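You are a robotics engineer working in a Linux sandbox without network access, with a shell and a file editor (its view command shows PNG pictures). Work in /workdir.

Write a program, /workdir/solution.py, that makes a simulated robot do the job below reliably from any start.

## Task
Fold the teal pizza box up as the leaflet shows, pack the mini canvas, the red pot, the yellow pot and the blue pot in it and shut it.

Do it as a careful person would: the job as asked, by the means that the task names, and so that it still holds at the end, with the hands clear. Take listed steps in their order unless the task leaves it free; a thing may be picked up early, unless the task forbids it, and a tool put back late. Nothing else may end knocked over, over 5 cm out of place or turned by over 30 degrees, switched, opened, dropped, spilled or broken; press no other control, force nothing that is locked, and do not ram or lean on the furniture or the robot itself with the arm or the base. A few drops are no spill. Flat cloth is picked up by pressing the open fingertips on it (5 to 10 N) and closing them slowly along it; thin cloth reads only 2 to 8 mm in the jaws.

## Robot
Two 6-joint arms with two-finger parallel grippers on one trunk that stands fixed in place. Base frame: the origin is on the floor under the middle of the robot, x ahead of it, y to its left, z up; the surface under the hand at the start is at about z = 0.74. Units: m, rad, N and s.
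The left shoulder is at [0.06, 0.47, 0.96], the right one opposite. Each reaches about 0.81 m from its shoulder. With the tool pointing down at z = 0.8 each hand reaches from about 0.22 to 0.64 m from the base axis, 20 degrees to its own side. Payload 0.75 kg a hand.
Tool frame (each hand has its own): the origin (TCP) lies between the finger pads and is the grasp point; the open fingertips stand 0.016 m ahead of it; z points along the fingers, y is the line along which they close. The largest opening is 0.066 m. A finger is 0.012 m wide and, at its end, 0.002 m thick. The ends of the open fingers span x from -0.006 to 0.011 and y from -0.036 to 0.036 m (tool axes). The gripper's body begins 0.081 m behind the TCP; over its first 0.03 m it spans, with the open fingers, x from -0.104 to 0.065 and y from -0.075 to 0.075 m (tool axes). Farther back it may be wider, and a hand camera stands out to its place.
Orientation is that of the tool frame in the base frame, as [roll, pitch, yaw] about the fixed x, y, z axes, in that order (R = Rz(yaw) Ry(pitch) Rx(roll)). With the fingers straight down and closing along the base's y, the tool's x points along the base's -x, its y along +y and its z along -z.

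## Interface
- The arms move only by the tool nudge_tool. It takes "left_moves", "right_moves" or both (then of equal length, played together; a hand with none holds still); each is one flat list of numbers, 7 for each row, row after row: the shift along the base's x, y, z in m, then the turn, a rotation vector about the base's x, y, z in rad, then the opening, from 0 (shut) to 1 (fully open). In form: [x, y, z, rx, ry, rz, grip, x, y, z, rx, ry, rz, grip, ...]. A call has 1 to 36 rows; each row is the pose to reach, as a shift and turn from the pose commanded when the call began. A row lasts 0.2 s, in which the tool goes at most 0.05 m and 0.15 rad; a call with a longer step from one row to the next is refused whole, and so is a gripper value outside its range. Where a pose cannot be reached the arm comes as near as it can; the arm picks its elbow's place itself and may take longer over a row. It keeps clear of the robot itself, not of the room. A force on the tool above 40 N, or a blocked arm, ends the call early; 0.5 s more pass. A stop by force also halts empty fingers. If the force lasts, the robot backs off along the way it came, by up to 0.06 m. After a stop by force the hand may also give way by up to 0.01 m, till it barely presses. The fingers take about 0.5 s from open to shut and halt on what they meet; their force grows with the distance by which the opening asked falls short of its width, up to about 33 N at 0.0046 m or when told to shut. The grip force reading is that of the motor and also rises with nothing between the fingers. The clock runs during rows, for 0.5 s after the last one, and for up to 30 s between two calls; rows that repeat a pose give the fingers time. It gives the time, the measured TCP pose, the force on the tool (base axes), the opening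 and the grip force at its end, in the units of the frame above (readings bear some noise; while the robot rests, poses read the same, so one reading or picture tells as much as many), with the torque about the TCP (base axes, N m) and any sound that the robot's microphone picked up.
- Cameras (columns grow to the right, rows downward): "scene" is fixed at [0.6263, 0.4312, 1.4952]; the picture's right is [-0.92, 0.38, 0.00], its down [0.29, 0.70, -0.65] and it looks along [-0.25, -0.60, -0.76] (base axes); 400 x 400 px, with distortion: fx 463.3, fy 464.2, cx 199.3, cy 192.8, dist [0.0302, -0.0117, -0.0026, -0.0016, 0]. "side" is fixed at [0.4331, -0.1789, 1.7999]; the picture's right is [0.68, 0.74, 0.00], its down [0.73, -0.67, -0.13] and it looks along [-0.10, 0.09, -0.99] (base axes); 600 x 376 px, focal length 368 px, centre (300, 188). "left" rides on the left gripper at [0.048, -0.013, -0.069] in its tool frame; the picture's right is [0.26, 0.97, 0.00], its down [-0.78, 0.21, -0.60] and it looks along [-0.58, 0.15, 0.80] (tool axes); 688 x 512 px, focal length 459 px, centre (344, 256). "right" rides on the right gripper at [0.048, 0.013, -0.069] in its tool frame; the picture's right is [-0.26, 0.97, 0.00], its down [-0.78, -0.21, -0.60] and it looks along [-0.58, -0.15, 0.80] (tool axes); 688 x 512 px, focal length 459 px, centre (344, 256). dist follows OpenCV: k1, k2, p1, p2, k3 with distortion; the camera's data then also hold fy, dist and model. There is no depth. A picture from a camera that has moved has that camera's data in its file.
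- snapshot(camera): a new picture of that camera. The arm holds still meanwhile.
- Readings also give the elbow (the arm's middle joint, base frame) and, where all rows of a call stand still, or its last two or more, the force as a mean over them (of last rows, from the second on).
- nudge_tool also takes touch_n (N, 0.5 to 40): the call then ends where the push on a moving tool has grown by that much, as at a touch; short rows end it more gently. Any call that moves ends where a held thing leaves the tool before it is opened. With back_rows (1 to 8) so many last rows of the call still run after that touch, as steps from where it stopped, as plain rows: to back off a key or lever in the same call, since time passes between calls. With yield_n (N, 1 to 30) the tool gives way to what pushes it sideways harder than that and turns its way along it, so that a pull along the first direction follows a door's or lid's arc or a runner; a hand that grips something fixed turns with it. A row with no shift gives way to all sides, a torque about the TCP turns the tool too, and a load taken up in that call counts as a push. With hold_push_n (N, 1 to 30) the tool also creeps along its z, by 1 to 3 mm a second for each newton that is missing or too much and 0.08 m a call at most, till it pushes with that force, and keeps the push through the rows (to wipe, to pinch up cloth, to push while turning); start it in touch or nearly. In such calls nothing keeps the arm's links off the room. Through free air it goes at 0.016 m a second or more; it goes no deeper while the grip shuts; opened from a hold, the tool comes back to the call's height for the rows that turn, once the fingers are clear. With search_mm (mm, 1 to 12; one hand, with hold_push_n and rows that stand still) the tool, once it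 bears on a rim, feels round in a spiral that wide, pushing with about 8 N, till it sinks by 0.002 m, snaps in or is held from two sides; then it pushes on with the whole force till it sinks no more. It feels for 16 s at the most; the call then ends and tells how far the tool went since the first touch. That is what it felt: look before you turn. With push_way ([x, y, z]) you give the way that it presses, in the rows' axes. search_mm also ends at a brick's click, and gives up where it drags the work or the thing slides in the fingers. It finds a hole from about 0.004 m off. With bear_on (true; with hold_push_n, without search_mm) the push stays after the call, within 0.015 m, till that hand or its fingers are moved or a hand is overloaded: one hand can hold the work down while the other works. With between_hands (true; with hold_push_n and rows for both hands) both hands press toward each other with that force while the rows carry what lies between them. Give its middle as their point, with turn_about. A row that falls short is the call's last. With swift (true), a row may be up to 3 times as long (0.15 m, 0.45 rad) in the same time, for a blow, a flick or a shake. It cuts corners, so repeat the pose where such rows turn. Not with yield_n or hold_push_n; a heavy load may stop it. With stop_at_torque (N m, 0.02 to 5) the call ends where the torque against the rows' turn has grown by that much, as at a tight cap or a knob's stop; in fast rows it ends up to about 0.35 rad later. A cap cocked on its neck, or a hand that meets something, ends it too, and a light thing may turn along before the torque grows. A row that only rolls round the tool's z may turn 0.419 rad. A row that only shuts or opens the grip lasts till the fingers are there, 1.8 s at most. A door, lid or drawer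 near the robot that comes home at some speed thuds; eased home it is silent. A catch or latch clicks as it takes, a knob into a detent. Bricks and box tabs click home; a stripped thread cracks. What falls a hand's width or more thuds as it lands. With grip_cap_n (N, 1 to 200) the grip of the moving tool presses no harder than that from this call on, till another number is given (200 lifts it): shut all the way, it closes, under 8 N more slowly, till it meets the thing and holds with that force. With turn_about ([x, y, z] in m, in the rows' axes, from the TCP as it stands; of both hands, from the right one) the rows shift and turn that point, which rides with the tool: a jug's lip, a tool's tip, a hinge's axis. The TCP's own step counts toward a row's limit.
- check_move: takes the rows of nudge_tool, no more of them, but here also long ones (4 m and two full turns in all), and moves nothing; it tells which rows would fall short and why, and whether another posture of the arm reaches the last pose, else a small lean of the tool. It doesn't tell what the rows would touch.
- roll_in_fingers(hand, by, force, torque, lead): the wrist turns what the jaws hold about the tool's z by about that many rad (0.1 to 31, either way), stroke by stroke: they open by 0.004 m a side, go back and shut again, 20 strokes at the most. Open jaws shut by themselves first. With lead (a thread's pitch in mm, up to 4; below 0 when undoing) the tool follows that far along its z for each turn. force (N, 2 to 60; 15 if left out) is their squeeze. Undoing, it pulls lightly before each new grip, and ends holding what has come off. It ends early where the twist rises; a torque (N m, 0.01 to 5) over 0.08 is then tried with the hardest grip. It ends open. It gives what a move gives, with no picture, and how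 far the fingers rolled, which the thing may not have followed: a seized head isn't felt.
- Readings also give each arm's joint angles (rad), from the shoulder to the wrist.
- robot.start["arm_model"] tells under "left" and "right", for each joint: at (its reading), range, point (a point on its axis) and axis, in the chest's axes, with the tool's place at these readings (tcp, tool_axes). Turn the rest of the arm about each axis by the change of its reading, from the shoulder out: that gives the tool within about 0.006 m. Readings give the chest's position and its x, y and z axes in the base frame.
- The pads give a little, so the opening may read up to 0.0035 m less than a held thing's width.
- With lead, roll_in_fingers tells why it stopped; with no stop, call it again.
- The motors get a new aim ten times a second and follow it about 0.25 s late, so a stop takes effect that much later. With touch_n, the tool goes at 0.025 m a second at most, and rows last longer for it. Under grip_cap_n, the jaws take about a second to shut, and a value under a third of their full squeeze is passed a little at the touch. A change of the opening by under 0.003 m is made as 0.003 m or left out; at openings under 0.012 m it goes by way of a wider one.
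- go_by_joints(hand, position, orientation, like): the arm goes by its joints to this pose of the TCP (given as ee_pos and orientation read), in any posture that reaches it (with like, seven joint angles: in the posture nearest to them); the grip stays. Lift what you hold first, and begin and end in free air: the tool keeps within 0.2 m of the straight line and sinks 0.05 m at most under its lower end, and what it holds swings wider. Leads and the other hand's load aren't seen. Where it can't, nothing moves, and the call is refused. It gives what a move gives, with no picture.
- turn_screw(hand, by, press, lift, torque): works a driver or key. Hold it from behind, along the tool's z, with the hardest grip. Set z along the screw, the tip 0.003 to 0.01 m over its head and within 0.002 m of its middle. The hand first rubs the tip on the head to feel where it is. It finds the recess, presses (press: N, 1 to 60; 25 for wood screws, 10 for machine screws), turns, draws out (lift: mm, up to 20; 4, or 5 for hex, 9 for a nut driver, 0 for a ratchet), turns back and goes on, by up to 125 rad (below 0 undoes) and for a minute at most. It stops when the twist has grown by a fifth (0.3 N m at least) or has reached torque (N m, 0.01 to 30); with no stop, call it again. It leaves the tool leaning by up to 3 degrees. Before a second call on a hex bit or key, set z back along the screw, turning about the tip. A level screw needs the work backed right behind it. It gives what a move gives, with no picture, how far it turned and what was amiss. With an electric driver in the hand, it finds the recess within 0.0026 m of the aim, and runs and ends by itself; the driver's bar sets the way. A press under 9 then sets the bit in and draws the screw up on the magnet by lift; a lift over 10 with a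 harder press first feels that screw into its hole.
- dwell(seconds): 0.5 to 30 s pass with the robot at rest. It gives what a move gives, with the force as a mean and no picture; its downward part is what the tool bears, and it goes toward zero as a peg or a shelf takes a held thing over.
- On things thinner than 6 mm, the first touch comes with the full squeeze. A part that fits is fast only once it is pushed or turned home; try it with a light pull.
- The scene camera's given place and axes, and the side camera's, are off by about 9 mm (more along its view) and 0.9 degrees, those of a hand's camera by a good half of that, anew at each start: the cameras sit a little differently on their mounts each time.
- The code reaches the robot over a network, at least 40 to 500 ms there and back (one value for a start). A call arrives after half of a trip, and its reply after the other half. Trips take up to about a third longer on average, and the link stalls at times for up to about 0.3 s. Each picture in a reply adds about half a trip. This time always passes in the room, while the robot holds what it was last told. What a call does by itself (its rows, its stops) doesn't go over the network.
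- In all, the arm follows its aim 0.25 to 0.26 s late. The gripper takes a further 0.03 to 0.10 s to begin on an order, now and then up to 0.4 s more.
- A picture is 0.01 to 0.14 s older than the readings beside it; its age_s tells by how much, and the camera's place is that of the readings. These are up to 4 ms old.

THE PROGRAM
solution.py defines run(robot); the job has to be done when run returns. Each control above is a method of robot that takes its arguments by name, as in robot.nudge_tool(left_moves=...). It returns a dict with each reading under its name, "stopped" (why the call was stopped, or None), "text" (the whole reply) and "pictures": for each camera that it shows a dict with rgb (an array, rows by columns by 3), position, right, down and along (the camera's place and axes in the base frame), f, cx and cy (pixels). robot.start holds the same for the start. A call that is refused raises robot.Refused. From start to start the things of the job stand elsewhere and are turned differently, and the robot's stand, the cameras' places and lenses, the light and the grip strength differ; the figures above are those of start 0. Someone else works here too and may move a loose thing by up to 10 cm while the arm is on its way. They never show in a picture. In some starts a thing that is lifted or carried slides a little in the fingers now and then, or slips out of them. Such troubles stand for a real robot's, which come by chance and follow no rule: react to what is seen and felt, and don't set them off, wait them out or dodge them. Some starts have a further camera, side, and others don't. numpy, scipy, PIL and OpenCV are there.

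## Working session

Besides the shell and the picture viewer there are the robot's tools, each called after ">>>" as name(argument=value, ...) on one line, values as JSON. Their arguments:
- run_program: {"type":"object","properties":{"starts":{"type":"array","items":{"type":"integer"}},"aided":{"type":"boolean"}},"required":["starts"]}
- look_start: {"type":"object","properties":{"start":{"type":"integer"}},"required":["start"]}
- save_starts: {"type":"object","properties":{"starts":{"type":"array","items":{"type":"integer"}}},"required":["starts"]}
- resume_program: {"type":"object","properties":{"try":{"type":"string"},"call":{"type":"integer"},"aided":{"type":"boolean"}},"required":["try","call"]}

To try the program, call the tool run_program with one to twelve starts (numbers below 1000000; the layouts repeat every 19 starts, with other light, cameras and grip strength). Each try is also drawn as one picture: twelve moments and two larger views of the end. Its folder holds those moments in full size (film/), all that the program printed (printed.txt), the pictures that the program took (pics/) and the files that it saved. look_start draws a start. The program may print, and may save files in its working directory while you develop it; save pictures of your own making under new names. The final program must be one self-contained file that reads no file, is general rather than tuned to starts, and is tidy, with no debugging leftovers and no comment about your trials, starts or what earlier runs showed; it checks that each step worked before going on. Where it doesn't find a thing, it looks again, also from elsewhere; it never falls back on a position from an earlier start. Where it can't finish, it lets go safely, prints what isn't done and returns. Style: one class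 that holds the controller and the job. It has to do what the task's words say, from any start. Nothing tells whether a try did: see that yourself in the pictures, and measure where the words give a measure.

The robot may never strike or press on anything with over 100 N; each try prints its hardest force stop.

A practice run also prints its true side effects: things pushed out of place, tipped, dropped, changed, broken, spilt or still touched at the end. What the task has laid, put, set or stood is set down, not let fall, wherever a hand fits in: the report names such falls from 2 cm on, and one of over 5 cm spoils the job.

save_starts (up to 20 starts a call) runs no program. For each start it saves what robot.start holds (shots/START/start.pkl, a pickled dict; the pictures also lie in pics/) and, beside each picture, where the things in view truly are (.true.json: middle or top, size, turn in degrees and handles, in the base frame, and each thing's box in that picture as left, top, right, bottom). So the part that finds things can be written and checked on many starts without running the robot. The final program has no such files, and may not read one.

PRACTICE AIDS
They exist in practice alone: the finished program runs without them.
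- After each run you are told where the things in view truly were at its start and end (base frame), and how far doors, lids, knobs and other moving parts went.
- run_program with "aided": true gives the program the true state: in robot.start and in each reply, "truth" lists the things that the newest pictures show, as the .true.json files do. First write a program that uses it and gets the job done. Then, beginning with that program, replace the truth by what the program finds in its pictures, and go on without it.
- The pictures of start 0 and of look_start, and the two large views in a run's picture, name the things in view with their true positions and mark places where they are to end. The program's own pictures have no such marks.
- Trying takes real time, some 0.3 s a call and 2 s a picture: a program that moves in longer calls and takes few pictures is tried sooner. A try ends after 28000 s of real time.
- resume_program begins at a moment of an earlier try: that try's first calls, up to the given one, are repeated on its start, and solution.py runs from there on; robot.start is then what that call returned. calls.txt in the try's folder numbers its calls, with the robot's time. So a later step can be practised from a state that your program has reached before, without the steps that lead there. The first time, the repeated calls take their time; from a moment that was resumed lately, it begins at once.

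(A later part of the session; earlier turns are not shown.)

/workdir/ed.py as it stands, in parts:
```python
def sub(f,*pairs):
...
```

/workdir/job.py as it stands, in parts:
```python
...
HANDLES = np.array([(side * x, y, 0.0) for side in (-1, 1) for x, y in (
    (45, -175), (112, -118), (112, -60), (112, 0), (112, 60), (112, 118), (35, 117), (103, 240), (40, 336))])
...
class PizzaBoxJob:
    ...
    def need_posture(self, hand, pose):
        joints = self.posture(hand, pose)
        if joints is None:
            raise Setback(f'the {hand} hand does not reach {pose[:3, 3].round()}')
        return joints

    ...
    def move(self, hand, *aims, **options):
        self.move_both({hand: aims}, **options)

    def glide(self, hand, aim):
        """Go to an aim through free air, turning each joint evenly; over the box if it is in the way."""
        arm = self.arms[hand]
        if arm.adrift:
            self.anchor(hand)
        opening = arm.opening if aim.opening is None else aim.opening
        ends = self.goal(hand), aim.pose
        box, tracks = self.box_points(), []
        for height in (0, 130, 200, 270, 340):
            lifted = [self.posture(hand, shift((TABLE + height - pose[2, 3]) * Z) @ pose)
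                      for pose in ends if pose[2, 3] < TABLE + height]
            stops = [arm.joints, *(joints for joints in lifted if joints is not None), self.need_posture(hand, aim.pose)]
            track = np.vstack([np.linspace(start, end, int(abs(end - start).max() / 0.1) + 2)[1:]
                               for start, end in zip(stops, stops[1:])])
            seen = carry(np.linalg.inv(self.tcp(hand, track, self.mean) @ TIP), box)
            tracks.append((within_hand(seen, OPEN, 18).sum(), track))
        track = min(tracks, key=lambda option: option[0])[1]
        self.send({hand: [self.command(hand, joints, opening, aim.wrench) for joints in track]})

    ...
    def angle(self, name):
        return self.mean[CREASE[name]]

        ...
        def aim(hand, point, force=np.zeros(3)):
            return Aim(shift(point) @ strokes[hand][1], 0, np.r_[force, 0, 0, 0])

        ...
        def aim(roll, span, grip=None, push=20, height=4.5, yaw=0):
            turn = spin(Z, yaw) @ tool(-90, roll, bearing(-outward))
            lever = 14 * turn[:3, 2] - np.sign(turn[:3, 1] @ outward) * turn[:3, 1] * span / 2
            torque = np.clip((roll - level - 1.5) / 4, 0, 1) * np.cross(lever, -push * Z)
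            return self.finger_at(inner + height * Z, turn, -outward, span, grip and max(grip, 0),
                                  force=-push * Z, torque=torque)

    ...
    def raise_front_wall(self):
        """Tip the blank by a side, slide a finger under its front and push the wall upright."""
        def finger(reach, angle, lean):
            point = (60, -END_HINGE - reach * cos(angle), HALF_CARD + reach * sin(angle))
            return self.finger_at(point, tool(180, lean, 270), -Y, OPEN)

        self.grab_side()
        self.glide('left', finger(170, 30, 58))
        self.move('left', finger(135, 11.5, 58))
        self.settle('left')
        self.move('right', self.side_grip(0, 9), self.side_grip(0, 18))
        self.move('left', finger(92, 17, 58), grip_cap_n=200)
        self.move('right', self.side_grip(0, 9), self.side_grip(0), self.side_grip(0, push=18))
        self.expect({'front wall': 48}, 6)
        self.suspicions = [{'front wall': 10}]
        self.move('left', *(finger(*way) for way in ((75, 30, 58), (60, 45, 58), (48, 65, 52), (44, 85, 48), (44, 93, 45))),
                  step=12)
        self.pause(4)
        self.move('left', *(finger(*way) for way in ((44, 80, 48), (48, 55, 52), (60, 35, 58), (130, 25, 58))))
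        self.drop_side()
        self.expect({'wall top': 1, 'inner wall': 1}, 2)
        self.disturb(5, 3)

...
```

```bash
cd /workdir && sed -n 900,1010p job.py; echo ...; sed -n 1054,1130p job.py; echo ...; sed -n 1176,1400p job.py
```

```text
            return project(view.picture, seen)

        pixels = dots(self.mean)
        shown = sample(view.free, pixels) > 0
        slopes = (dots(self.mean + 0.01 * root.T) - pixels)[:, shown].reshape(root.shape[1], -1) / 0.01
        ways, sizes, _ = np.linalg.svd(slopes / np.sqrt(shown.sum() + 1), full_matrices=False)
        ways = ways[:, sizes > 1.5]
        if not ways.size:
            return np.zeros(root.shape[1])
        shrink = 4 if view.camera in SIDE else 2
        evidence = cv2.resize(self.evidence(view), np.flip(view.teal.shape) // shrink, interpolation=cv2.INTER_AREA)
        random = np.random.default_rng(0)
        centre, spread = np.zeros(ways.shape[1]), np.eye(ways.shape[1]) * 1.5
        for _ in range(9):
            trials = np.vstack([centre, random.multivariate_normal(centre, spread, 160)])
            drawings = self.silhouettes(view, self.mean + trials @ (root @ ways).T, shrink)
            scores = np.array([np.vdot(evidence, drawing) for drawing in drawings]) - 6 * length(trials) ** 2
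            best = trials[np.argsort(-scores)[:20]]
            spread = 0.15 * spread + 0.85 * (best - centre).T @ (best - centre) / len(best)
            centre = best.mean(0)
        return ways @ centre

    def absorb(self, view):
        """Update the state from the box's edges in a picture. Gives how well they fitted."""
        def edges_of(state):
            panels, ends = self.visible_edges(view, state)

            def place(states):
                return on_panels(self.panels_in_camera(view, states)[..., None, :, :, :], panels, ends)
            return place, np.hypot(1.5 * view.picture['f'] / length(place(state)[0]), 1.5)

        self.assume(JITTER, 0, [0.7] * 3 + [0.2] * 3)
        root = self.root()
        fits = [self.fit_edges(view, edges_of, root, guess)
                for guess in (np.zeros(root.shape[1]), self.fit_outline(view, root))]
        fit = max(filter(None, fits), key=lambda fit: fit.matched - fit.surprise ** 2 / 2, default=None)
        fitted = fit is not None and fit.matched >= 20 and fit.share > 0.5
        if fitted:
            self.mean, self.cov = fit.mean, fit.cov
        self.assume(JITTER, 0, 0)
        return fit.matched * fit.share if fitted else 0

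    def absorb_fingers(self, view):
        """Learn how the camera sits from the open fingers, once card has shown all round them."""
        arm = self.arms[view.camera]
        if arm.sighted or view.opening < OPEN - 1:
            return
        arm.backdrop = np.maximum(arm.backdrop, view.teal)
        ends = []
        for side in (-1, 1):
            corners = finger_outline(view.opening, side)
            for start, end, reach in ((1, 0, 0.5), (2, 3, 1), (3, 4, 0.5)):
                way = corners[end] - corners[start]
                points = corners[start] + np.linspace(0.1, 0.9, 10)[:, None] * way * reach
                ends.append([points, points + way / length(way) * side * (start - end)])
        ends = np.concatenate(ends, 1)

        def place(states):
            return carry(self.tip_in_camera(view, states)[..., None, :, :], ends)

        root = self.root()
        fit = self.fit_edges(SimpleNamespace(picture=view.picture, card=arm.backdrop),
                             lambda state: (place, np.full(ends.shape[1], 3.0)), root,
                             np.zeros(root.shape[1]), card=False)
        if fit.share > 0.8:
            self.mean, self.cov, arm.sighted = fit.mean, fit.cov, True
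            self.mask_robot(view)

    def search_box(self, views, centre, spans):
        """The likeliest places and turns of the box, folded as it is believed to be."""
        state = self.mean.copy()
        state[BOX] = 0
        dots = on_panels(panel_poses(state), DOTS.panel, DOTS.points)[::2]
        maps = [cv2.GaussianBlur(self.evidence(view), (0, 0), 3) for view in views]

        def ranked(middle, reach, steps):
            axes = (mid + np.arange(-span, span + 1, step) for mid, span, step in zip(middle, reach, steps))
            grid = np.stack(np.meshgrid(*axes), -1).reshape(-1, 3)
            scores = []
            for part in np.array_split(grid, len(grid) // 500 + 1):
                points = carry(laid(part), dots)
                scores += list(sum(sample(evidence, self.pixels(view, points)).mean(1)
                                   for view, evidence in zip(views, maps)))
            return grid[np.argsort(scores)[::-1]]

        places, rest = [], ranked(centre, spans, (20, 20, 8))
        while len(rest) and len(places) < 4:
            places.append(ranked(rest[0], (20, 20, 8), (5, 5, 2))[0])
            rest = rest[abs(wrap(rest[:, 2] - rest[0, 2])) > 28]
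        return places

    def suppose_box(self, place):
        self.assume(BOX, (place[0], place[1], TABLE, 0, 0, place[2]), (25, 25, 0.3, 0.05, 0.05, 6))

    def choose(self, guesses, views, least):
        """Adopt the guess that fits the pictures best, if those of the hands fit so well at least."""
        before, outcomes = (self.mean, self.cov), []
        for guess in guesses:
            self.mean, self.cov = before[0].copy(), before[1].copy()
            guess()
            fits = [self.absorb(view) * (view.camera in SIDE) for view in views]
            outcomes.append((sum(fits), self.mean, self.cov))
        fit, *after = max(outcomes, key=lambda outcome: outcome[0])
        self.mean, self.cov = after if fit > least else before
        return fit > least

    def choose_place(self, places, views):
        return self.choose([partial(self.suppose_box, place) for place in places], views, 40 * len(views))

    def spot(self, view, name, near=None):
        """How well a thing shows in a picture (from 1 up it does), and the pose of its top."""
...

    def in_room(self, x, y, z=0):
        """A point of the box frame."""
        return carry(box_pose(self.mean), (x, y, z))

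    def box_place(self):
        return self.mean[PLACE]

    def box_points(self):
        return on_panels(panel_poses(self.mean), DOTS.panel, DOTS.points)

    def blank_middle(self):
        """Middle of the part of the blank that doesn't lie under the robot's beam."""
        points = self.box_points()
        return points[points[:, 0] > min(230, points[:, 0].max() - 50)].mean(0)

    def find_blank(self):
        """Find the blank in the fixed camera's picture and make sure of it from close by."""
        for hand in SIDE:
            self.park(hand)
        views = [self.view(camera, self.robot.start) for camera in SIDE] + [self.view('scene')]
        for hand, looks in (('right', (40, -20)), ('left', (-50, -10)), ('right', (-70, 100))):
            places = self.search_box(views, (400, -100, 0), (200, 240, 176))
            self.suppose_box(places[0])
            near = [self.peer(hand, self.blank_middle(), look, 190) for look in looks]
            for view in near:
                self.absorb_fingers(view)
            views += near
            if self.choose_place(self.search_box(views, (400, -100, 0), (200, 240, 176)), near):
                return
        raise Setback('the blank is not to be seen')

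    def track_box(self, *views):
        """Update the state from these pictures; search round about if the box has moved far.

        Crease angles that are suspected besides the expected ones are tried too.
        """
        guesses = [partial(self.expect, angles, 7) for angles in [{}] + self.suspicions]
        if self.choose(guesses, views, 25):
            self.suspicions = []
            return
        sights = [(hand, look) for hand, look in (('right', 30), ('left', -50)) if not self.arms[hand].busy]
        for hand, _ in sights:
            self.park(hand)
        scene = self.view('scene')
        views = [self.peer(hand, self.in_room(0, 0), look, 220) for hand, look in sights]
        if not (self.choose(guesses, views, 50 * len(views)) or self.choose_place(
                self.search_box([scene, *views], self.box_place(), (120, 120, 48)), views)):
            raise Setback('the box is not to be seen')
        self.suspicions = []

    def calibrate(self, hand):
        """Look at the flat blank in many postures, to learn the errors of an arm and its camera."""
        side = SIDE[hand]
        for x, y, look, height, lean, roll in (
                (0, 0, 50, 190, 0, 0), (0, 0, 60, 100, 0, 0), (60, 0, 0, 130, -15, 15),
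                (-60, 0, 90, 130, 15, -15), (0, 0, 130, 150, 0, 0), (0, 50, -30, 150, 0, 0),
                (0, 0, -90, 120, -10, 0), (0, 0, 50, 60, 25, 0)):
            target = self.in_room(x, (y + 30) * side + 20)
            view = self.peer(hand, target, look * side, height, lean, roll)
            self.absorb_fingers(view)
            self.absorb(view)

    def survey(self, name):
        """Search the table for a thing, and note the other things that show on the way."""
        sightings = []
        for hand, x, y, look in islice(self.outlooks, len(OUTLOOKS)):
            view = self.peer(hand, (x, y, TABLE), look, 210)
            finds = {other: self.spot(view, other) for other in THINGS if other not in self.places}
            self.places.update({other: pose for other, (score, pose) in finds.items() if score > 1})
            if name in self.places:
                return
            sightings.append(finds[name])
        if not self.confirm(name, max(sightings, key=lambda sighting: sighting[0])[1][:3, 3]):
            raise Setback(f'the {name} is not to be seen')

    def confirm(self, name, point, hand=None):
...
        outward = bearing(middle - SHOULDER[hand])
        if thing.colour:
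            looks = outward + np.array([0, -30, 30, -60, 60, -90, 90])
        else:
            looks = [outward + wrap(2 * (bearing(pose[:3, 1]) - outward)) / 2]
        for look in looks:
            tips = shift(middle) @ tool(look, lean, look + 180) @ shift(5 * Z)
            if (self.passes(hand, tips @ shift(np.outer((0, -30), Z)), thing.width + 18, 4)
                    and self.finger_room(name, tips) > 11):
                return tips
        return None

    def carrying_way(self, hand, name, grasp, end):
        """Poses that carry a thing low but clear of the box, or None if there is no such way."""
        width = THINGS[name].width
        if not (self.passes(hand, [end], width + 8, 3) and self.finger_room(name, end) > 6):
            return None
        way = [between(grasp, end, part) for part in np.linspace(0, 1, 13)]
        way = [shift(np.interp(gap(pose[:3, 3], self.walls), (85, 125), (OVER_WALL, OVER_THINGS)) * Z) @ pose
               for pose in way]
        return [grasp, *way, end] if self.passes(hand, way, width, 8) else None

    def plan_carry(self, name, pose, targets, arrived, steepest=40):
        """The easiest way to carry a thing to a target at which it has arrived, or None."""
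        foot, best = shift(-pose[:3, 3] * (1, 1, 0) - TABLE * Z), None
        for lean, hand in product(range(0, steepest + 1, 5), SIDE):
            near = [target for target in targets if target.hand == hand
                    and length((target.point - SHOULDER[hand])[:2]) < UPRIGHT_REACH + 3.3 * lean
                    and (best is None or target.cost + 2 * lean < best.cost)]
            grasp = self.grasp(hand, name, pose, lean) if near else None
            for target in near[:12] if grasp is not None else ():
                motion = shift(target.point) @ spin(Z, target.look - bearing(-grasp[:3, 0])) @ foot
                way = self.carrying_way(hand, name, grasp, motion @ grasp)
                if way and arrived(name, motion @ pose):
                    best = SimpleNamespace(cost=target.cost + 2 * lean, hand=hand, way=way, motion=motion)
                    break
        return best

    def transfer(self, name, plan):
        """Take a thing, carry it as planned, set it down and let it go."""
        thing, hand, point = THINGS[name], plan.hand, self.places[name][:3, 3]
        grasp, *way, end = plan.way
        self.make_room(hand, end[:3, 3])
        self.glide(hand, Aim(grasp @ shift(-60 * Z), min(thing.width + 18, OPEN)))
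        score, pose = self.spot(self.view(hand), name, point)
        if score > 1 and length(pose[:3, 3] - point) > 8:
            self.places[name] = pose
            raise Setback(f'the {name} has been moved')
        self.move(hand, Aim(grasp @ shift(-24 * Z)))
        self.settle(hand)
        self.move(hand, Aim(grasp), step=8)
        self.move(hand, Aim(grasp, 0), wait=3, grip_cap_n=16)
        if abs(self.width(hand) - thing.grip) > 6:
            raise Setback(f'the {name} is not in the jaws')
        self.arms[hand].unload = Aim(grasp)
        self.move(hand, *map(Aim, way), step=30, loaded=True)
        self.arms[hand].unload = Aim(end)
        self.settle(hand)
        self.move(hand, Aim(shift(8 * Z) @ end), Aim(shift(-Z) @ end, wrench=-2 * np.eye(6)[2]),
                  step=10, loaded=True)
        if abs(self.width(hand) - thing.grip) > 6:
            raise Setback(f'the {name} has slipped out')
        self.places[name], self.arms[hand].unload = plan.motion @ self.places[name], None
        self.move(hand, Aim(end, thing.width + 8), wait=1)
        self.move(hand, Aim(end @ shift(-30 * Z)), Aim(shift(70 * Z) @ end @ shift(-30 * Z)))

    def bare(self, point):
        """Whether a point is on the table and clear of the leaflet, going by where things stood."""
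        firsts = self.first_places
        beyond = any(bearing(first) >= bearing(point) and length(first[:2]) <= length(point[:2]) for first in firsts)
        return inside(PRESSABLE, point) or (
            (beyond or inside(SURELY_TABLE, point)) and bearing(point) > min(map(bearing, firsts)) - 2
            and sum(point[:2]) < max(850, *(sum(first[:2]) for first in firsts)))

    def slide_thing(self, name, good):
        """Slide a thing under a fingertip, by the shortest clear way to a pose that is good."""
        points, pose = THINGS[name].points, self.places[name]
        start, room = pose[:3, 3], min(gap(carry(pose, points), self.obstacles), 15)
        hands = sorted(SIDE, key=lambda hand: length(SHOULDER[hand] - start))
        for distance, way, hand in product(range(30, 200, 15), range(0, 360, 15), hands):
            slide = distance * heading(way)
            swept = carry(shift(np.linspace(0.15 * slide, 1.15 * slide, 10)) @ pose, points)
            if not self.bare(start + slide) or gap(swept.reshape(-1, 3), self.obstacles) < room:
                continue
            path = np.linspace(start, start + 1.15 * slide, 3)
            turn = self.leaning(hand, path, bearing(start - SHOULDER[hand]))
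            if (turn is not None and self.passes(hand, shift(path) @ turn, 0, 8)
                    and good(shift(0.85 * slide) @ pose) and good(shift(slide) @ pose)):
                self.drag({hand: (path, turn)}, 6)
                self.places[name] = shift(slide) @ pose
                return True
        return False

    def bring(self, name, arrived, targets_of, watch):
        """Move a thing till it has arrived, and tell whether it has.

        If it can't be carried as it lies, it is first slid to where it can.
        """
        def good(steepest, pose):
            return arrived(name, pose) or self.plan_carry(name, pose, targets, arrived, steepest)

        hand = None
        for _ in range(7):
            self.locate(name, hand)
            self.note_obstacles(name)
            if arrived(name, self.places[name]):
                return True
            targets = sorted(targets_of(name), key=lambda target: target.cost)
            plan = self.plan_carry(name, self.places[name], targets, arrived)
            hand = plan and plan.hand
            if plan and hand != self.last_eye:
                continue
            if plan:
                self.transfer(name, plan)
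            elif not any(self.slide_thing(name, partial(good, steepest)) for steepest in (20, 40)):
                break
            watch()
        return False

    def find_things(self):
        for name in THINGS:
            if name not in self.places:
                self.survey(name)
        self.first_places = self.first_places or [pose[:3, 3] for pose in self.places.values()]

    def clear_workplace(self):
        """Move aside what lies where the box is to be slid and folded, or would lie beside its lid."""
        stations = self.route() + [FOR_FRONT]
        route = np.vstack([np.linspace(start, end, 10) for start, end in zip(stations, stations[1:])])
        keep_out = np.vstack([carry(laid(route), EDGES.points[EDGES.cut][::3]).reshape(-1, 3),
                              carry(laid(route[::2]), DOTS.points[::2]).reshape(-1, 3),
                              carry(laid(FOR_PACKING), BESIDE_LID)])

        def aside(name, pose):
            return gap(carry(pose, THINGS[name].points), keep_out) > 18

        def ready(name, pose):
            return aside(name, pose) and any(self.grasp(hand, name, pose, lean) is not None
                                             for hand, lean in product(SIDE, (10, 25)))

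        def spots(name):
            size, start = length(THINGS[name].points).max(), self.places[name][:3, 3]
            for x, y in product(range(300, 680, 10), range(-120, 400, 10)):
                point = np.array([x, y, TABLE])
                far = min(length((point - shoulder)[:2]) for shoulder in SHOULDER.values()) - UPRIGHT_REACH
                if far > 120 or not self.bare(point):
                    continue
                lack = max(size + 22 - gap(point, self.obstacles), size + 28 - gap(point, keep_out), 0)
                cost = length(point - start) + 3 * max(far - 40, 0) + 20 * (lack + max(far - 75, 0))
                for hand in SIDE if lack < 10 else ():
                    yield Target(cost, hand, point, bearing(point - SHOULDER[hand]))

        self.find_things()
        for wanted in (ready, ready, aside):
            for name in THINGS:
                self.note_obstacles(name)
                if not wanted(name, self.places[name]):
                    self.bring(name, wanted, spots, lambda: None)
        if not all(aside(*item) for item in self.places.items()):
            raise Setback('a thing stays in the way of the blank')

    # --------------------------------------------------------------------------- sliding the blank

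    def drag(self, strokes, push):
        """Press shut fingertips on something and draw it along their paths."""
        def aim(hand, point, force=np.zeros(3)):
            return Aim(shift(point) @ strokes[hand][1], 0, np.r_[force, 0, 0, 0])

        for hand, (path, _) in strokes.items():
            if len(strokes) == 1:
                self.make_room(hand, path.mean(0))
            self.rise(hand, 70)
        for hand in sorted(strokes, key=lambda hand: length(self.goal(hand)[:3, 3] - REST[hand]), reverse=True):
            self.glide(hand, aim(hand, strokes[hand][0][0] + 50 * Z))
        self.move_both({hand: [aim(hand, path[0] + 8 * Z), aim(hand, path[0] + Z, -push * Z)]
                        for hand, (path, _) in strokes.items()}, step=12, grip_cap_n=10)
        try:
            self.move_both({hand: [aim(hand, end + Z, push * (0.5 * (end - start) / length(end - start) - Z))
                                   for start, end in zip(path, path[1:])]
                            for hand, (path, _) in strokes.items()}, step=10)
        except Setback:  # a stroke that is cut short still does some good
            for hand in strokes:
                self.rise(hand, 70)
        else:
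            self.move_both({hand: [aim(hand, path[-1] + Z, -push * Z), aim(hand, path[-1] + 5 * Z),
                                   aim(hand, path[-1] + 70 * Z)] for hand, (path, _) in strokes.items()})

    def route(self):
        """The places through which the flat blank slides to where its sides are raised."""
        x, y, turn = self.box_place()
        turn = wrap(turn - 90) + 90
        detour = DETOUR[int(y < DETOUR[0][1] + 25 and turn > 0):] if turn < 80 else ()
        return [np.array(place, float) for place in ((x, y, turn), *detour, FOR_SIDES)]

    def plan_stroke(self, start, end):
        """Paths for fingertips that bring the blank nearer to a place, and where it will then be."""
        handles = HANDLES if self.angle('left side') + self.angle('right side') < 10 else HANDLES[abs(HANDLES[:, 0]) < 50]
        for part in np.array([1, 0.6, 0.3]) * min(1, 45 / (abs(end[2] - start[2]) + 1e-6)):
            route = np.linspace(start, start + 1.08 * part * (end - start), 5)
            paths = np.swapaxes(carry(laid(route), handles + 2 * HALF_CARD * Z), 0, 1)
            paths = [path for path in paths if all(inside(PRESSABLE, point) for point in path)]
            strokes = {hand: [(path, self.leaning(hand, path, 20 * SIDE[hand])) for path in paths] for hand in SIDE}
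            pairs = [{'left': left, 'right': right} for left in strokes['left'] for right in strokes['right']
                     if left[1] is not None and right[1] is not None
                     and (left[0] - right[0])[:, 1].min() > 130 and length(left[0][0] - right[0][0]) > 250]
            if pairs:
                return max(pairs, key=lambda pair: length(pair['left'][0][0] - pair['right'][0][0])
                           - 400 * sum(1 + turn[2, 2] for _, turn in pair.values())), start + part * (end - start)
        middle = self.blank_middle() + HALF_CARD * Z
        hand = min(SIDE, key=lambda hand: length(SHOULDER[hand] - middle))
        slide = (end - start) * (1, 1, 0) + (0.1, 0, 0)
        path = middle + np.outer((0, 1), slide * min(1, 80 / length(slide)))
        turn = self.leaning(hand, path, 20 * SIDE[hand])
        if turn is None:
            raise Setback('no hand reaches the blank')
        return {hand: (path, turn)}, start + path[1] - path[0]

    def slide_blank(self):
        """Slide and turn the flat blank to where its sides are raised."""
        for stroke in range(14):
            start, end, *_ = self.route()
            lack, ease = start - FOR_SIDES, 1 + max(stroke - 6, 0) / 6
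            if length(lack[:2]) < 14 * ease and abs(lack[2]) < 5 * ease:
                return
            strokes, reached = self.plan_stroke(start, end)
```

```bash
cd /workdir && python - <<'E'
from ed import sub
sub('b_ctrl',("            stops = [arm.joints, *(joints for joints in lifted if joints is not None), self.need_posture(hand, aim.pose)]\n",
"            stops = [arm.joints, *(joints for joints in lifted if joints is not None),\n                     self.need_posture(hand, aim.pose)]\n"))
sub('e_things',("        handles = HANDLES if self.angle('left side') + self.angle('right side') < 10 else HANDLES[abs(HANDLES[:, 0]) < 50]\n",
"        sides_flat = self.angle('left side') + self.angle('right side') < 10\n        handles = HANDLES if sides_flat else HANDLES[abs(HANDLES[:, 0]) < 50]\n"))
sub('f_fold',("""        self.move('left', *(finger(*way) for way in ((75, 30, 58), (60, 45, 58), (48, 65, 52), (44, 85, 48), (44, 93, 45))),
                  step=12)
""","""        sweep = (75, 30, 58), (60, 45, 58), (48, 65, 52), (44, 85, 48), (44, 93, 45)
        self.move('left', *(finger(*way) for way in sweep), step=12)
"""))
import re
for f,fix in(('b_ctrl',lambda s:s.rstrip('\n')+'\n'),('c_see',lambda s:s.rstrip('\n')+'\n\n')):
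    p=f'src/{f}.py'; s=open(p).read(); print(repr(s[:30]),repr(s[-30:]))
E
head -c 60 src/d_look.py | cat -A | head -3; sh mk.sh; sed -n 1400,1760p job.py
```

```text
'\n\nclass PizzaBoxJob:\n    """Th' 'urn turn\n        return None\n\n'
'\n    # -----------------------' 'tuple(cell)]) @ spin(Z, turn)\n'
    # ------------------------------------------------------            if length(lack[:2]) < 14 * ease and abs(lack[2]) < 5 * ease:
                return
            strokes, reached = self.plan_stroke(start, end)
            self.drag(strokes, 8)
            self.disturb(12, 3 + abs(reached[2] - start[2]) / 6)
            self.mean[PLACE] = reached
            self.park('left')
            self.track_box(self.peer('right', self.blank_middle(), 30, 190))
        raise Setback('the blank does not slide into place')

    # --------------------------------------------------------------------------- folding

    def inspect(self, *sights):
        """Look at the box from these sights (hand, x, y, look, height) and work in its frame."""
        views = [self.peer(hand, self.in_room(x, y, 20), self.box_place()[2] + look, height)
                 for hand, x, y, look, height in sights]
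        self.track_box(*views)
        self.frame = box_pose(self.mean)
        return views

    def hold(self, hand, x, y, turn, opening=OPEN):
        """Keep the box in place under the fingertips, rolling the hand till both of them bear."""
        height = 3.5 + 4.8 * abs(turn[2, 0])
        self.glide(hand, self.at((x, y, 100), turn, opening))
        self.move(hand, self.at((x, y, 12), turn))
        self.settle(hand)
        self.move(hand, self.at((x, y, height + 1), turn, force=-2 * Z),
                  self.at((x, y, height), turn, force=-20 * Z), step=6)
        self.arms[hand].busy = True
        axis = np.cross(Z, turn[:3, 1])
        for _ in range(4):
            tipping = self.reading[f'{hand}_torque'] @ self.frame[:3, :3] @ axis
            if not opening or abs(tipping) < 0.25:
                break
            turn = spin(axis, 1.1 * tipping) @ turn
            self.move(hand, self.at((x, y, height), turn, force=-20 * Z))

    def release(self, hand):
        self.arms[hand].busy = False
        self.rise(hand, 110)

    def clamp(self, hand, aim, name, thickness, force):
        """Shut the jaws on a panel and make sure that it is between them."""
        self.move(hand, aim._replace(opening=0), wait=4, grip_cap_n=force)
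        if not 0.9 < self.width(hand) < thickness + 3:
            raise Setback(f'the {name} is not in the jaws')

    def lift_side(self, name):
        """Work a flat side up: one fingertip stays on the base while the other lifts its edge.

        The edge slips off a fingertip at a steep roll, but the crease keeps a little of every
        lift, so that each grip is deeper than the last, until the jaws can shut on the side.
        """
        hand, outward = 'right', PANELS[name].outward
        inner = outward * (SIDE_HINGE - 7) + Y * (55 - 15 * outward[0])
        level, wide = 9.0, 65.0

        def aim(roll, span, grip=None, push=20, height=4.5, yaw=0):
            turn = spin(Z, yaw) @ tool(-90, roll, bearing(-outward))
            lever = 14 * turn[:3, 2] - np.sign(turn[:3, 1] @ outward) * turn[:3, 1] * span / 2
            torque = np.clip((roll - level - 1.5) / 4, 0, 1) * np.cross(lever, -push * Z)
            return self.finger_at(inner + height * Z, turn, -outward, span, grip and max(grip, 0),
                                  force=-push * Z, torque=torque)

        def arc(start, end, *spans, **load):
            return [aim(roll, *spans, **load) for roll in np.linspace(start, end, int(abs(end - start) / 5) + 2)[1:]]

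        def tipping():
            return self.reading[f'{hand}_torque'] @ self.frame[:3, :3] @ np.cross(Z, outward)

        roll, risen, slips = -1.5, max(self.angle(name), 0), 0
        self.suspicions = [{name: 25}, {name: 50}]
        self.make_room(hand, carry(self.frame, inner))
        self.glide(hand, aim(roll, wide, push=0, height=80))
        self.move(hand, aim(roll, wide, push=0, height=12))
        self.settle(hand)
        self.move(hand, aim(roll, wide, push=2, height=5), aim(roll, wide), step=6)
        while tipping() < 0 and roll < 4:
            roll += 1.5
            self.move(hand, aim(roll, wide))
        while tipping() > -0.15 and roll > -4:
            roll -= 0.7
            self.move(hand, aim(roll, wide))
        level, lifts = roll + 0.4, int(np.interp(risen, (3, 12), (0, 5)))
        for _ in range(16):
            roll, span = max(level + 1.2, -2) if risen > 3 else level, 8.5 + WALL * cos(risen)
            self.move(hand, aim(roll, wide), aim(roll, span, span - 9), wait=2, grip_cap_n=10 if risen < 15 else 15)
            for _ in range(3):
                if self.squeeze(hand) <= 6:
                    self.move(hand, aim(roll, self.width(hand) - 3, self.width(hand) - 9), wait=2)
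            span = self.width(hand)
            inset = span - WALL * cos(risen)
            if lifts and risen < 12 and inset < 3:
                self.move(hand, aim(roll, span, wide), aim(roll, wide), aim(roll, wide, push=0, height=8))
                inner = inner - outward * (6 - inset)
                self.move(hand, aim(roll, wide, push=0, height=8), aim(roll, wide, push=2, height=5), aim(roll, wide))
                continue
            gain = 3 if risen > 24 else 0
            while gain > 2.5 and span >= 8:
                self.move(hand, aim(roll, span - 1, span - 9, yaw=7), aim(roll, span - 3, span - 12, yaw=-7),
                          aim(roll, span - 4, span - 12), turn=8)
                gain, span = span - self.width(hand), self.width(hand)
            if span < 8:
                break
            top = (9, 12, 14, 18, 26, 46)[min(lifts, 5)]
            parts = np.linspace(0, 1, top // 5 + 2)[1:]
            spans = span - 7 * (1 - cos(top)) * parts ** 2
            self.move(hand, *(aim(roll + top * part, now, now - 9) for part, now in zip(parts, spans)), turn=4.6)
            if self.squeeze(hand) > 3 or (risen > 24 and self.width(hand) < span - 12):
                rest, span = max(risen, 0.57 * (risen + 1.1 * top - 12)), self.width(hand)
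                back, risen, lifts = roll + rest - risen + 2.5, rest, lifts + 1
                self.move(hand, *arc(roll + top, back, span, span - 9),
                          *(aim(back, now, push=12) for now in np.linspace(span, wide, 4)[1:]),
                          *arc(back, level + 1, wide))
            else:
                risen, lifts, slips = max(risen - 2, 0), max(lifts - 1, 0), slips + 1
                self.move(hand, *[aim(roll + top, span, wide, push=12)] * 2,
                          *arc(roll + top, roll + 8, span, wide, push=12),
                          aim(roll + 8, wide), *arc(roll + 8, level + 1, wide))
                if slips >= 3 and risen < 3:
                    break
        if span >= 8:
            self.rise(hand, 90)
            return self.expect({name: risen}, 3 + risen / 4)
        level, inner = -5, outward * (SIDE_HINGE - HALF_CARD) + inner * Y
        self.move(hand, *arc(1, 46, 3, 0, push=6))
        self.move(hand, *arc(46, 0, 3, 0, push=4))
        self.move(hand, aim(0, 45, push=0, height=9))
        self.rise(hand, 90)
        self.expect({name: 62}, 8)
        self.suspicions = []

    def tip_over(self, name):
        """Crease a side that stays flat: hold it down and tip the blank up by the other side."""
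        x = PANELS[name].outward[0]
        holder = 'left' if x > 0 else 'right'
        hand = OTHER[holder]

        def aim(tilt, opening=0, lift=0):
            grip = shift((-x * (SIDE_HINGE + 3), 55 * x, 22 + lift)) @ tool(-90 * x, 25, 90 * x)
            return self.at(np.zeros(3), about(x * SIDE_HINGE * X, x * Y, tilt) @ grip, opening)

        self.park(hand)
        self.hold(holder, x * (SIDE_HINGE + 34), -65 * x, tool(90 * x), 0)
        self.glide(hand, aim(0, OPEN, 80))
        self.move(hand, aim(0, OPEN))
        self.clamp(hand, aim(0), 'upright side', 3, 25)
        self.arms[hand].unload = aim(0)
        self.move(hand, aim(9), aim(18), aim(26), step=12)
        self.pause(6)
        self.move(hand, aim(14))
        self.release(holder)
        self.move(hand, aim(7), aim(0), aim(0, OPEN), step=12, wait=1)
        self.arms[hand].unload = None
        self.rise(hand, 110)
        self.expect({name: 12}, 5)

    def set_side(self, name):
        """Push a raised side far over with one finger, so that it springs back to upright.

        The finger slides toward the crease as it pushes, so that friction holds the blank back.
        """
        hand, outward = 'right', PANELS[name].outward
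        press = 7 if name == 'right side' else 10

        def aim(angle, push=0, press=0, room=0):
            along, normal = outward * cos(angle) + Z * sin(angle), Z * cos(angle) - outward * sin(angle)
            reach = np.interp(angle, (65, 100, 152), (38, 43, 37))
            point = (outward * (SIDE_HINGE + (WALL - reach) * max(cos(angle), 0)) + 25 * Y + HALF_CARD * Z
                     + reach * along - (2 + room) * normal)
            return self.finger_at(point, tool(-90), outward, OPEN, force=push * normal - press * Z)

        start = aim(np.clip(self.angle(name) - 7, 45, 70), room=8)
        self.glide(hand, start._replace(pose=shift(70 * Z) @ start.pose))
        self.move(hand, start)
        self.settle(hand)
        self.move(hand, *(aim(angle, np.interp(angle, (65, 110), (0, 3)), np.interp(angle, (127, 152), (0, press)))
                          for angle in np.linspace(65, 152, 8)), step=15, wait=2)
        self.pause(9)
        self.move(hand, *(aim(angle, np.interp(angle, (85, 125), (0, 3))) for angle in (135, 118, 101, 85)),
                  aim(70, room=5), step=20)
        self.rise(hand, 100)
        self.expect({name: 87}, 6)
        self.expect({name.replace('side', end): -14 for end in ('front ear', 'back ear')}, 6)

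    def fold_sides(self):
        sides = ('left side', 'right side')
        for turn, name in enumerate(sides * 2):
            if self.angle(name) < 45:
                x = PANELS[name].outward[0] * 90
                sights = ('right', x, 40, -135, 150), ('right', x, -30, -90, 90)
                self.slide_blank()
                self.inspect(*sights)
                if turn >= 2 and self.angle(name) < 5 and max(map(self.angle, sides)) > 45:
                    self.tip_over(name)
                    self.disturb(4, 2)
                    self.inspect(*sights)
                self.lift_side(name)
                self.disturb(5, 2)
        self.inspect(('right', 0, 0, -90, 170), ('left', 0, -60, 120, 170))
        if min(map(self.angle, sides)) < 40:
            raise Setback('a side has not come up')
        self.park('right')
        self.hold('left', 0, -172, tool(90, 25, 270))
        for name in sides:
            if self.angle(name) < 82:
                self.set_side(name)
        self.release('left')
        self.disturb(3, 1)
        self.inspect(('right', 0, 0, -90, 170), ('left', 0, -60, 120, 170))
        if min(map(self.angle, sides)) < 80:
            raise Setback('a side does not stay upright')

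    def on_panel(self, name, grip, angles):
        """Where a pose on a panel of the flat blank gets to, with some creases at other angles."""
        state = self.mean.copy()
        for crease, angle in angles.items():
            state[CREASE[crease]] = angle
        return panel_poses(state)[list(PANELS).index(name)] @ grip

    def fold_ear(self, hand, name, leans):
        """Clamp an ear from above and swing it far round, so that it springs back to square."""
        side = PANELS[name].parent
        x, y = PANELS[side].outward[0], PANELS[name].outward[1]

        def aim(angle, opening, lift=0):
            pointing = -x * X * cos(lean) + y * Y * sin(lean)
            grip = jaws((x * (SIDE_HINGE + 32), y * (EAR_HINGE + 42), 0), pointing, y * Z)
            return Aim(shift(lift * Z) @ self.on_panel(name, grip, {side: 90, name: angle}), opening)

        for lean in leans:
            if self.reaches(hand, *(aim(angle, 0).pose for angle in range(0, 151, 25))):
                break
        start = max(self.angle(name), -12)
        self.glide(hand, aim(start, 58, 70))
        self.move(hand, aim(start, 58))
        self.settle(hand)
        self.clamp(hand, aim(start, 0), name, 3, 12)
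        self.move(hand, *(aim(angle, 0) for angle in np.linspace(start, 150, 16)), turn=8)
        self.pause(7)
        held = self.width(hand) > 0.9
        self.move(hand, *(aim(angle, 0) for angle in np.linspace(150, 96, 7)), turn=8)
        self.move(hand, aim(96, 30), wait=1)
        self.rise(hand, 100)
        self.expect({name: 88 if held else 50}, 4 if held else 25)
        if not held:
            raise Setback(f'the {name} has slipped from the jaws')

    def side_grip(self, opening, tilt=0, lift=0, push=0):
        """The aim at which the right hand holds the blank by its near side, tipped up so far."""
        tipped = about(-SIDE_HINGE * X, -Y, tilt) @ shift((SIDE_HINGE, 30, 18 + lift)) @ tool(90)
        return self.at(np.zeros(3), tipped, opening, force=-push * Z)

    def grab_side(self):
        self.park('left')
        self.glide('right', self.side_grip(45, lift=85))
        self.move('right', self.side_grip(45))
        self.settle('right')
        self.clamp('right', self.side_grip(0), 'right side', 3, 25)
        self.arms['right'].busy, self.arms['right'].unload = True, self.side_grip(0)

    def drop_side(self):
        self.move('right', self.side_grip(0), self.side_grip(30), wait=1)
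        self.arms['right'].unload = None
        self.release('right')

    def place_for_front(self):
        """Slide the blank by its near side to where the front is folded."""
        def placed(distance, turn):
            lack = self.box_place() - FOR_FRONT
            return length(lack[:2]) < distance and abs(wrap(lack[2])) < turn

        for _ in range(3):
            if not placed(10, 3):
                self.grab_side()
                self.frame, self.arms['right'].unload = laid(FOR_FRONT), None
                self.move('right', self.side_grip(0), step=10, turn=2)
                self.settle('right')
                self.mean[PLACE] = FOR_FRONT
                self.disturb(5, 3)
                self.drop_side()
            self.inspect(('right', 0, 60, -120, 140), ('left', -50, -100, 150, 150), ('left', 40, -100, 90, 110))
            if placed(12, 4):
                return

    def fold_front_ears(self):
        ears = ('right front ear', 'left front ear')
        self.place_for_front()
        self.park('left')
        self.hold('right', 0, 120, tool(-90, 30, 90))
        for name in ears:
            if self.angle(name) < 78:
                self.fold_ear('left', name, (0, 4, 8, 12))
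        self.release('right')
        self.disturb(3, 1)
        self.inspect(('right', 0, 0, -120, 160), ('left', 0, -100, 120, 150))
        if min(map(self.angle, ears)) < 72:
            raise Setback('a front ear does not stay in')

    def raise_front_wall(self):
        """Tip the blank by a side, slide a finger under its front and push the wall upright."""
        def finger(reach, angle, lean):
            point = (60, -END_HINGE - reach * cos(angle), HALF_CARD + reach * sin(angle))
            return self.finger_at(point, tool(180, lean, 270), -Y, OPEN)

        self.grab_side()
        self.glide('left', finger(170, 30, 58))
        self.move('left', finger(135, 11.5, 58))
        self.settle('left')
        self.move('right', self.side_grip(0, 9), self.side_grip(0, 18))
        self.move('left', finger(92, 17, 58), grip_cap_n=200)
        self.move('right', self.side_grip(0, 9), self.side_grip(0), self.side_grip(0, push=18))
        self.expect({'front wall': 48}, 6)
        self.suspicions = [{'front wall': 10}]
        sweep = (75, 30, 58), (60, 45, 58), (48, 65, 52), (44, 85, 48), (44, 93, 45)
        self.move('left', *(finger(*way) for way in sweep), step=12)
        self.pause(4)
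        self.move('left', *(finger(*way) for way in ((44, 80, 48), (48, 55, 52), (60, 35, 58), (130, 25, 58))))
        self.drop_side()
        self.expect({'wall top': 1, 'inner wall': 1}, 2)
        self.disturb(5, 3)

    def curl_front_wall(self):
        """Push the wall top and the inner wall over with one finger, the other backing the wall.

        The finger keeps sliding toward the creases, so that the tabs stay clear of the floor.
        """
        def aim(y, height, lean, opening, push=0, press=0):
            return self.finger_at((0, y, height), tool(180, lean, 270), Y, opening, force=(0, push, -press))

        self.glide('left', aim(-215, 105, 50, 40))
        self.move('left', aim(-195, 58, 50, 40))
        self.suspicions = [{'front wall': 50, 'wall top': top, 'inner wall': inner}
                           for top, inner in ((10, 5), (50, 55))]
        self.expect({'front wall': 90, 'wall top': 75, 'inner wall': 100}, 3)
        for way in ((-150, 72, 50, 50), (-110, 84, 52, 66, 1), (-72, 86, 48, 66, 2.5, 2), (-53, 78, 42, 54, 1.5, 3),
                    (-42, 60, 24, 55, 0.5, 4), (-49, 44, 10, 44, 1, 4), (-58, 30, 0, 35, 1, 3), (-67, 23, 0, 27, 0, 3),
                    (-73, 19, 0, 21, 0, 3)):
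            self.move('left', aim(*way), step=12, grip_cap_n=200)

    def latch_front_wall(self):
        """Draw the doubled wall down between the jaws and press on its top till the tabs click."""
        def aim(y, height, opening, push=0):
            return self.at((0, y, height), tool(180), opening, force=-push * Z)

        def rock(height, lean, push=0):
            return self.finger_at((0, -93, height), tool(180, lean, 270), -Y, self.width('left'), 0, force=-push * Z)

        self.sounds = ''
        for _ in range(3):
            for height in (17, 14, 13, 13, 13, 13):
                self.move('left', rock(height, 0, 11), wait=2, step=5, grip_cap_n=7)
                self.move('left', rock(height, 0), wait=3, grip_cap_n=24)
                if self.width('left') < 13:
                    break
                self.move('left', rock(height, 14), wait=2, turn=4)
                if self.width('left') < 14:
                    break
            if not 6 < self.width('left') < 15:
                raise Setback('the front wall is not in the jaws')
            self.move('left', aim(-87.5, 22, 0), wait=2)
```

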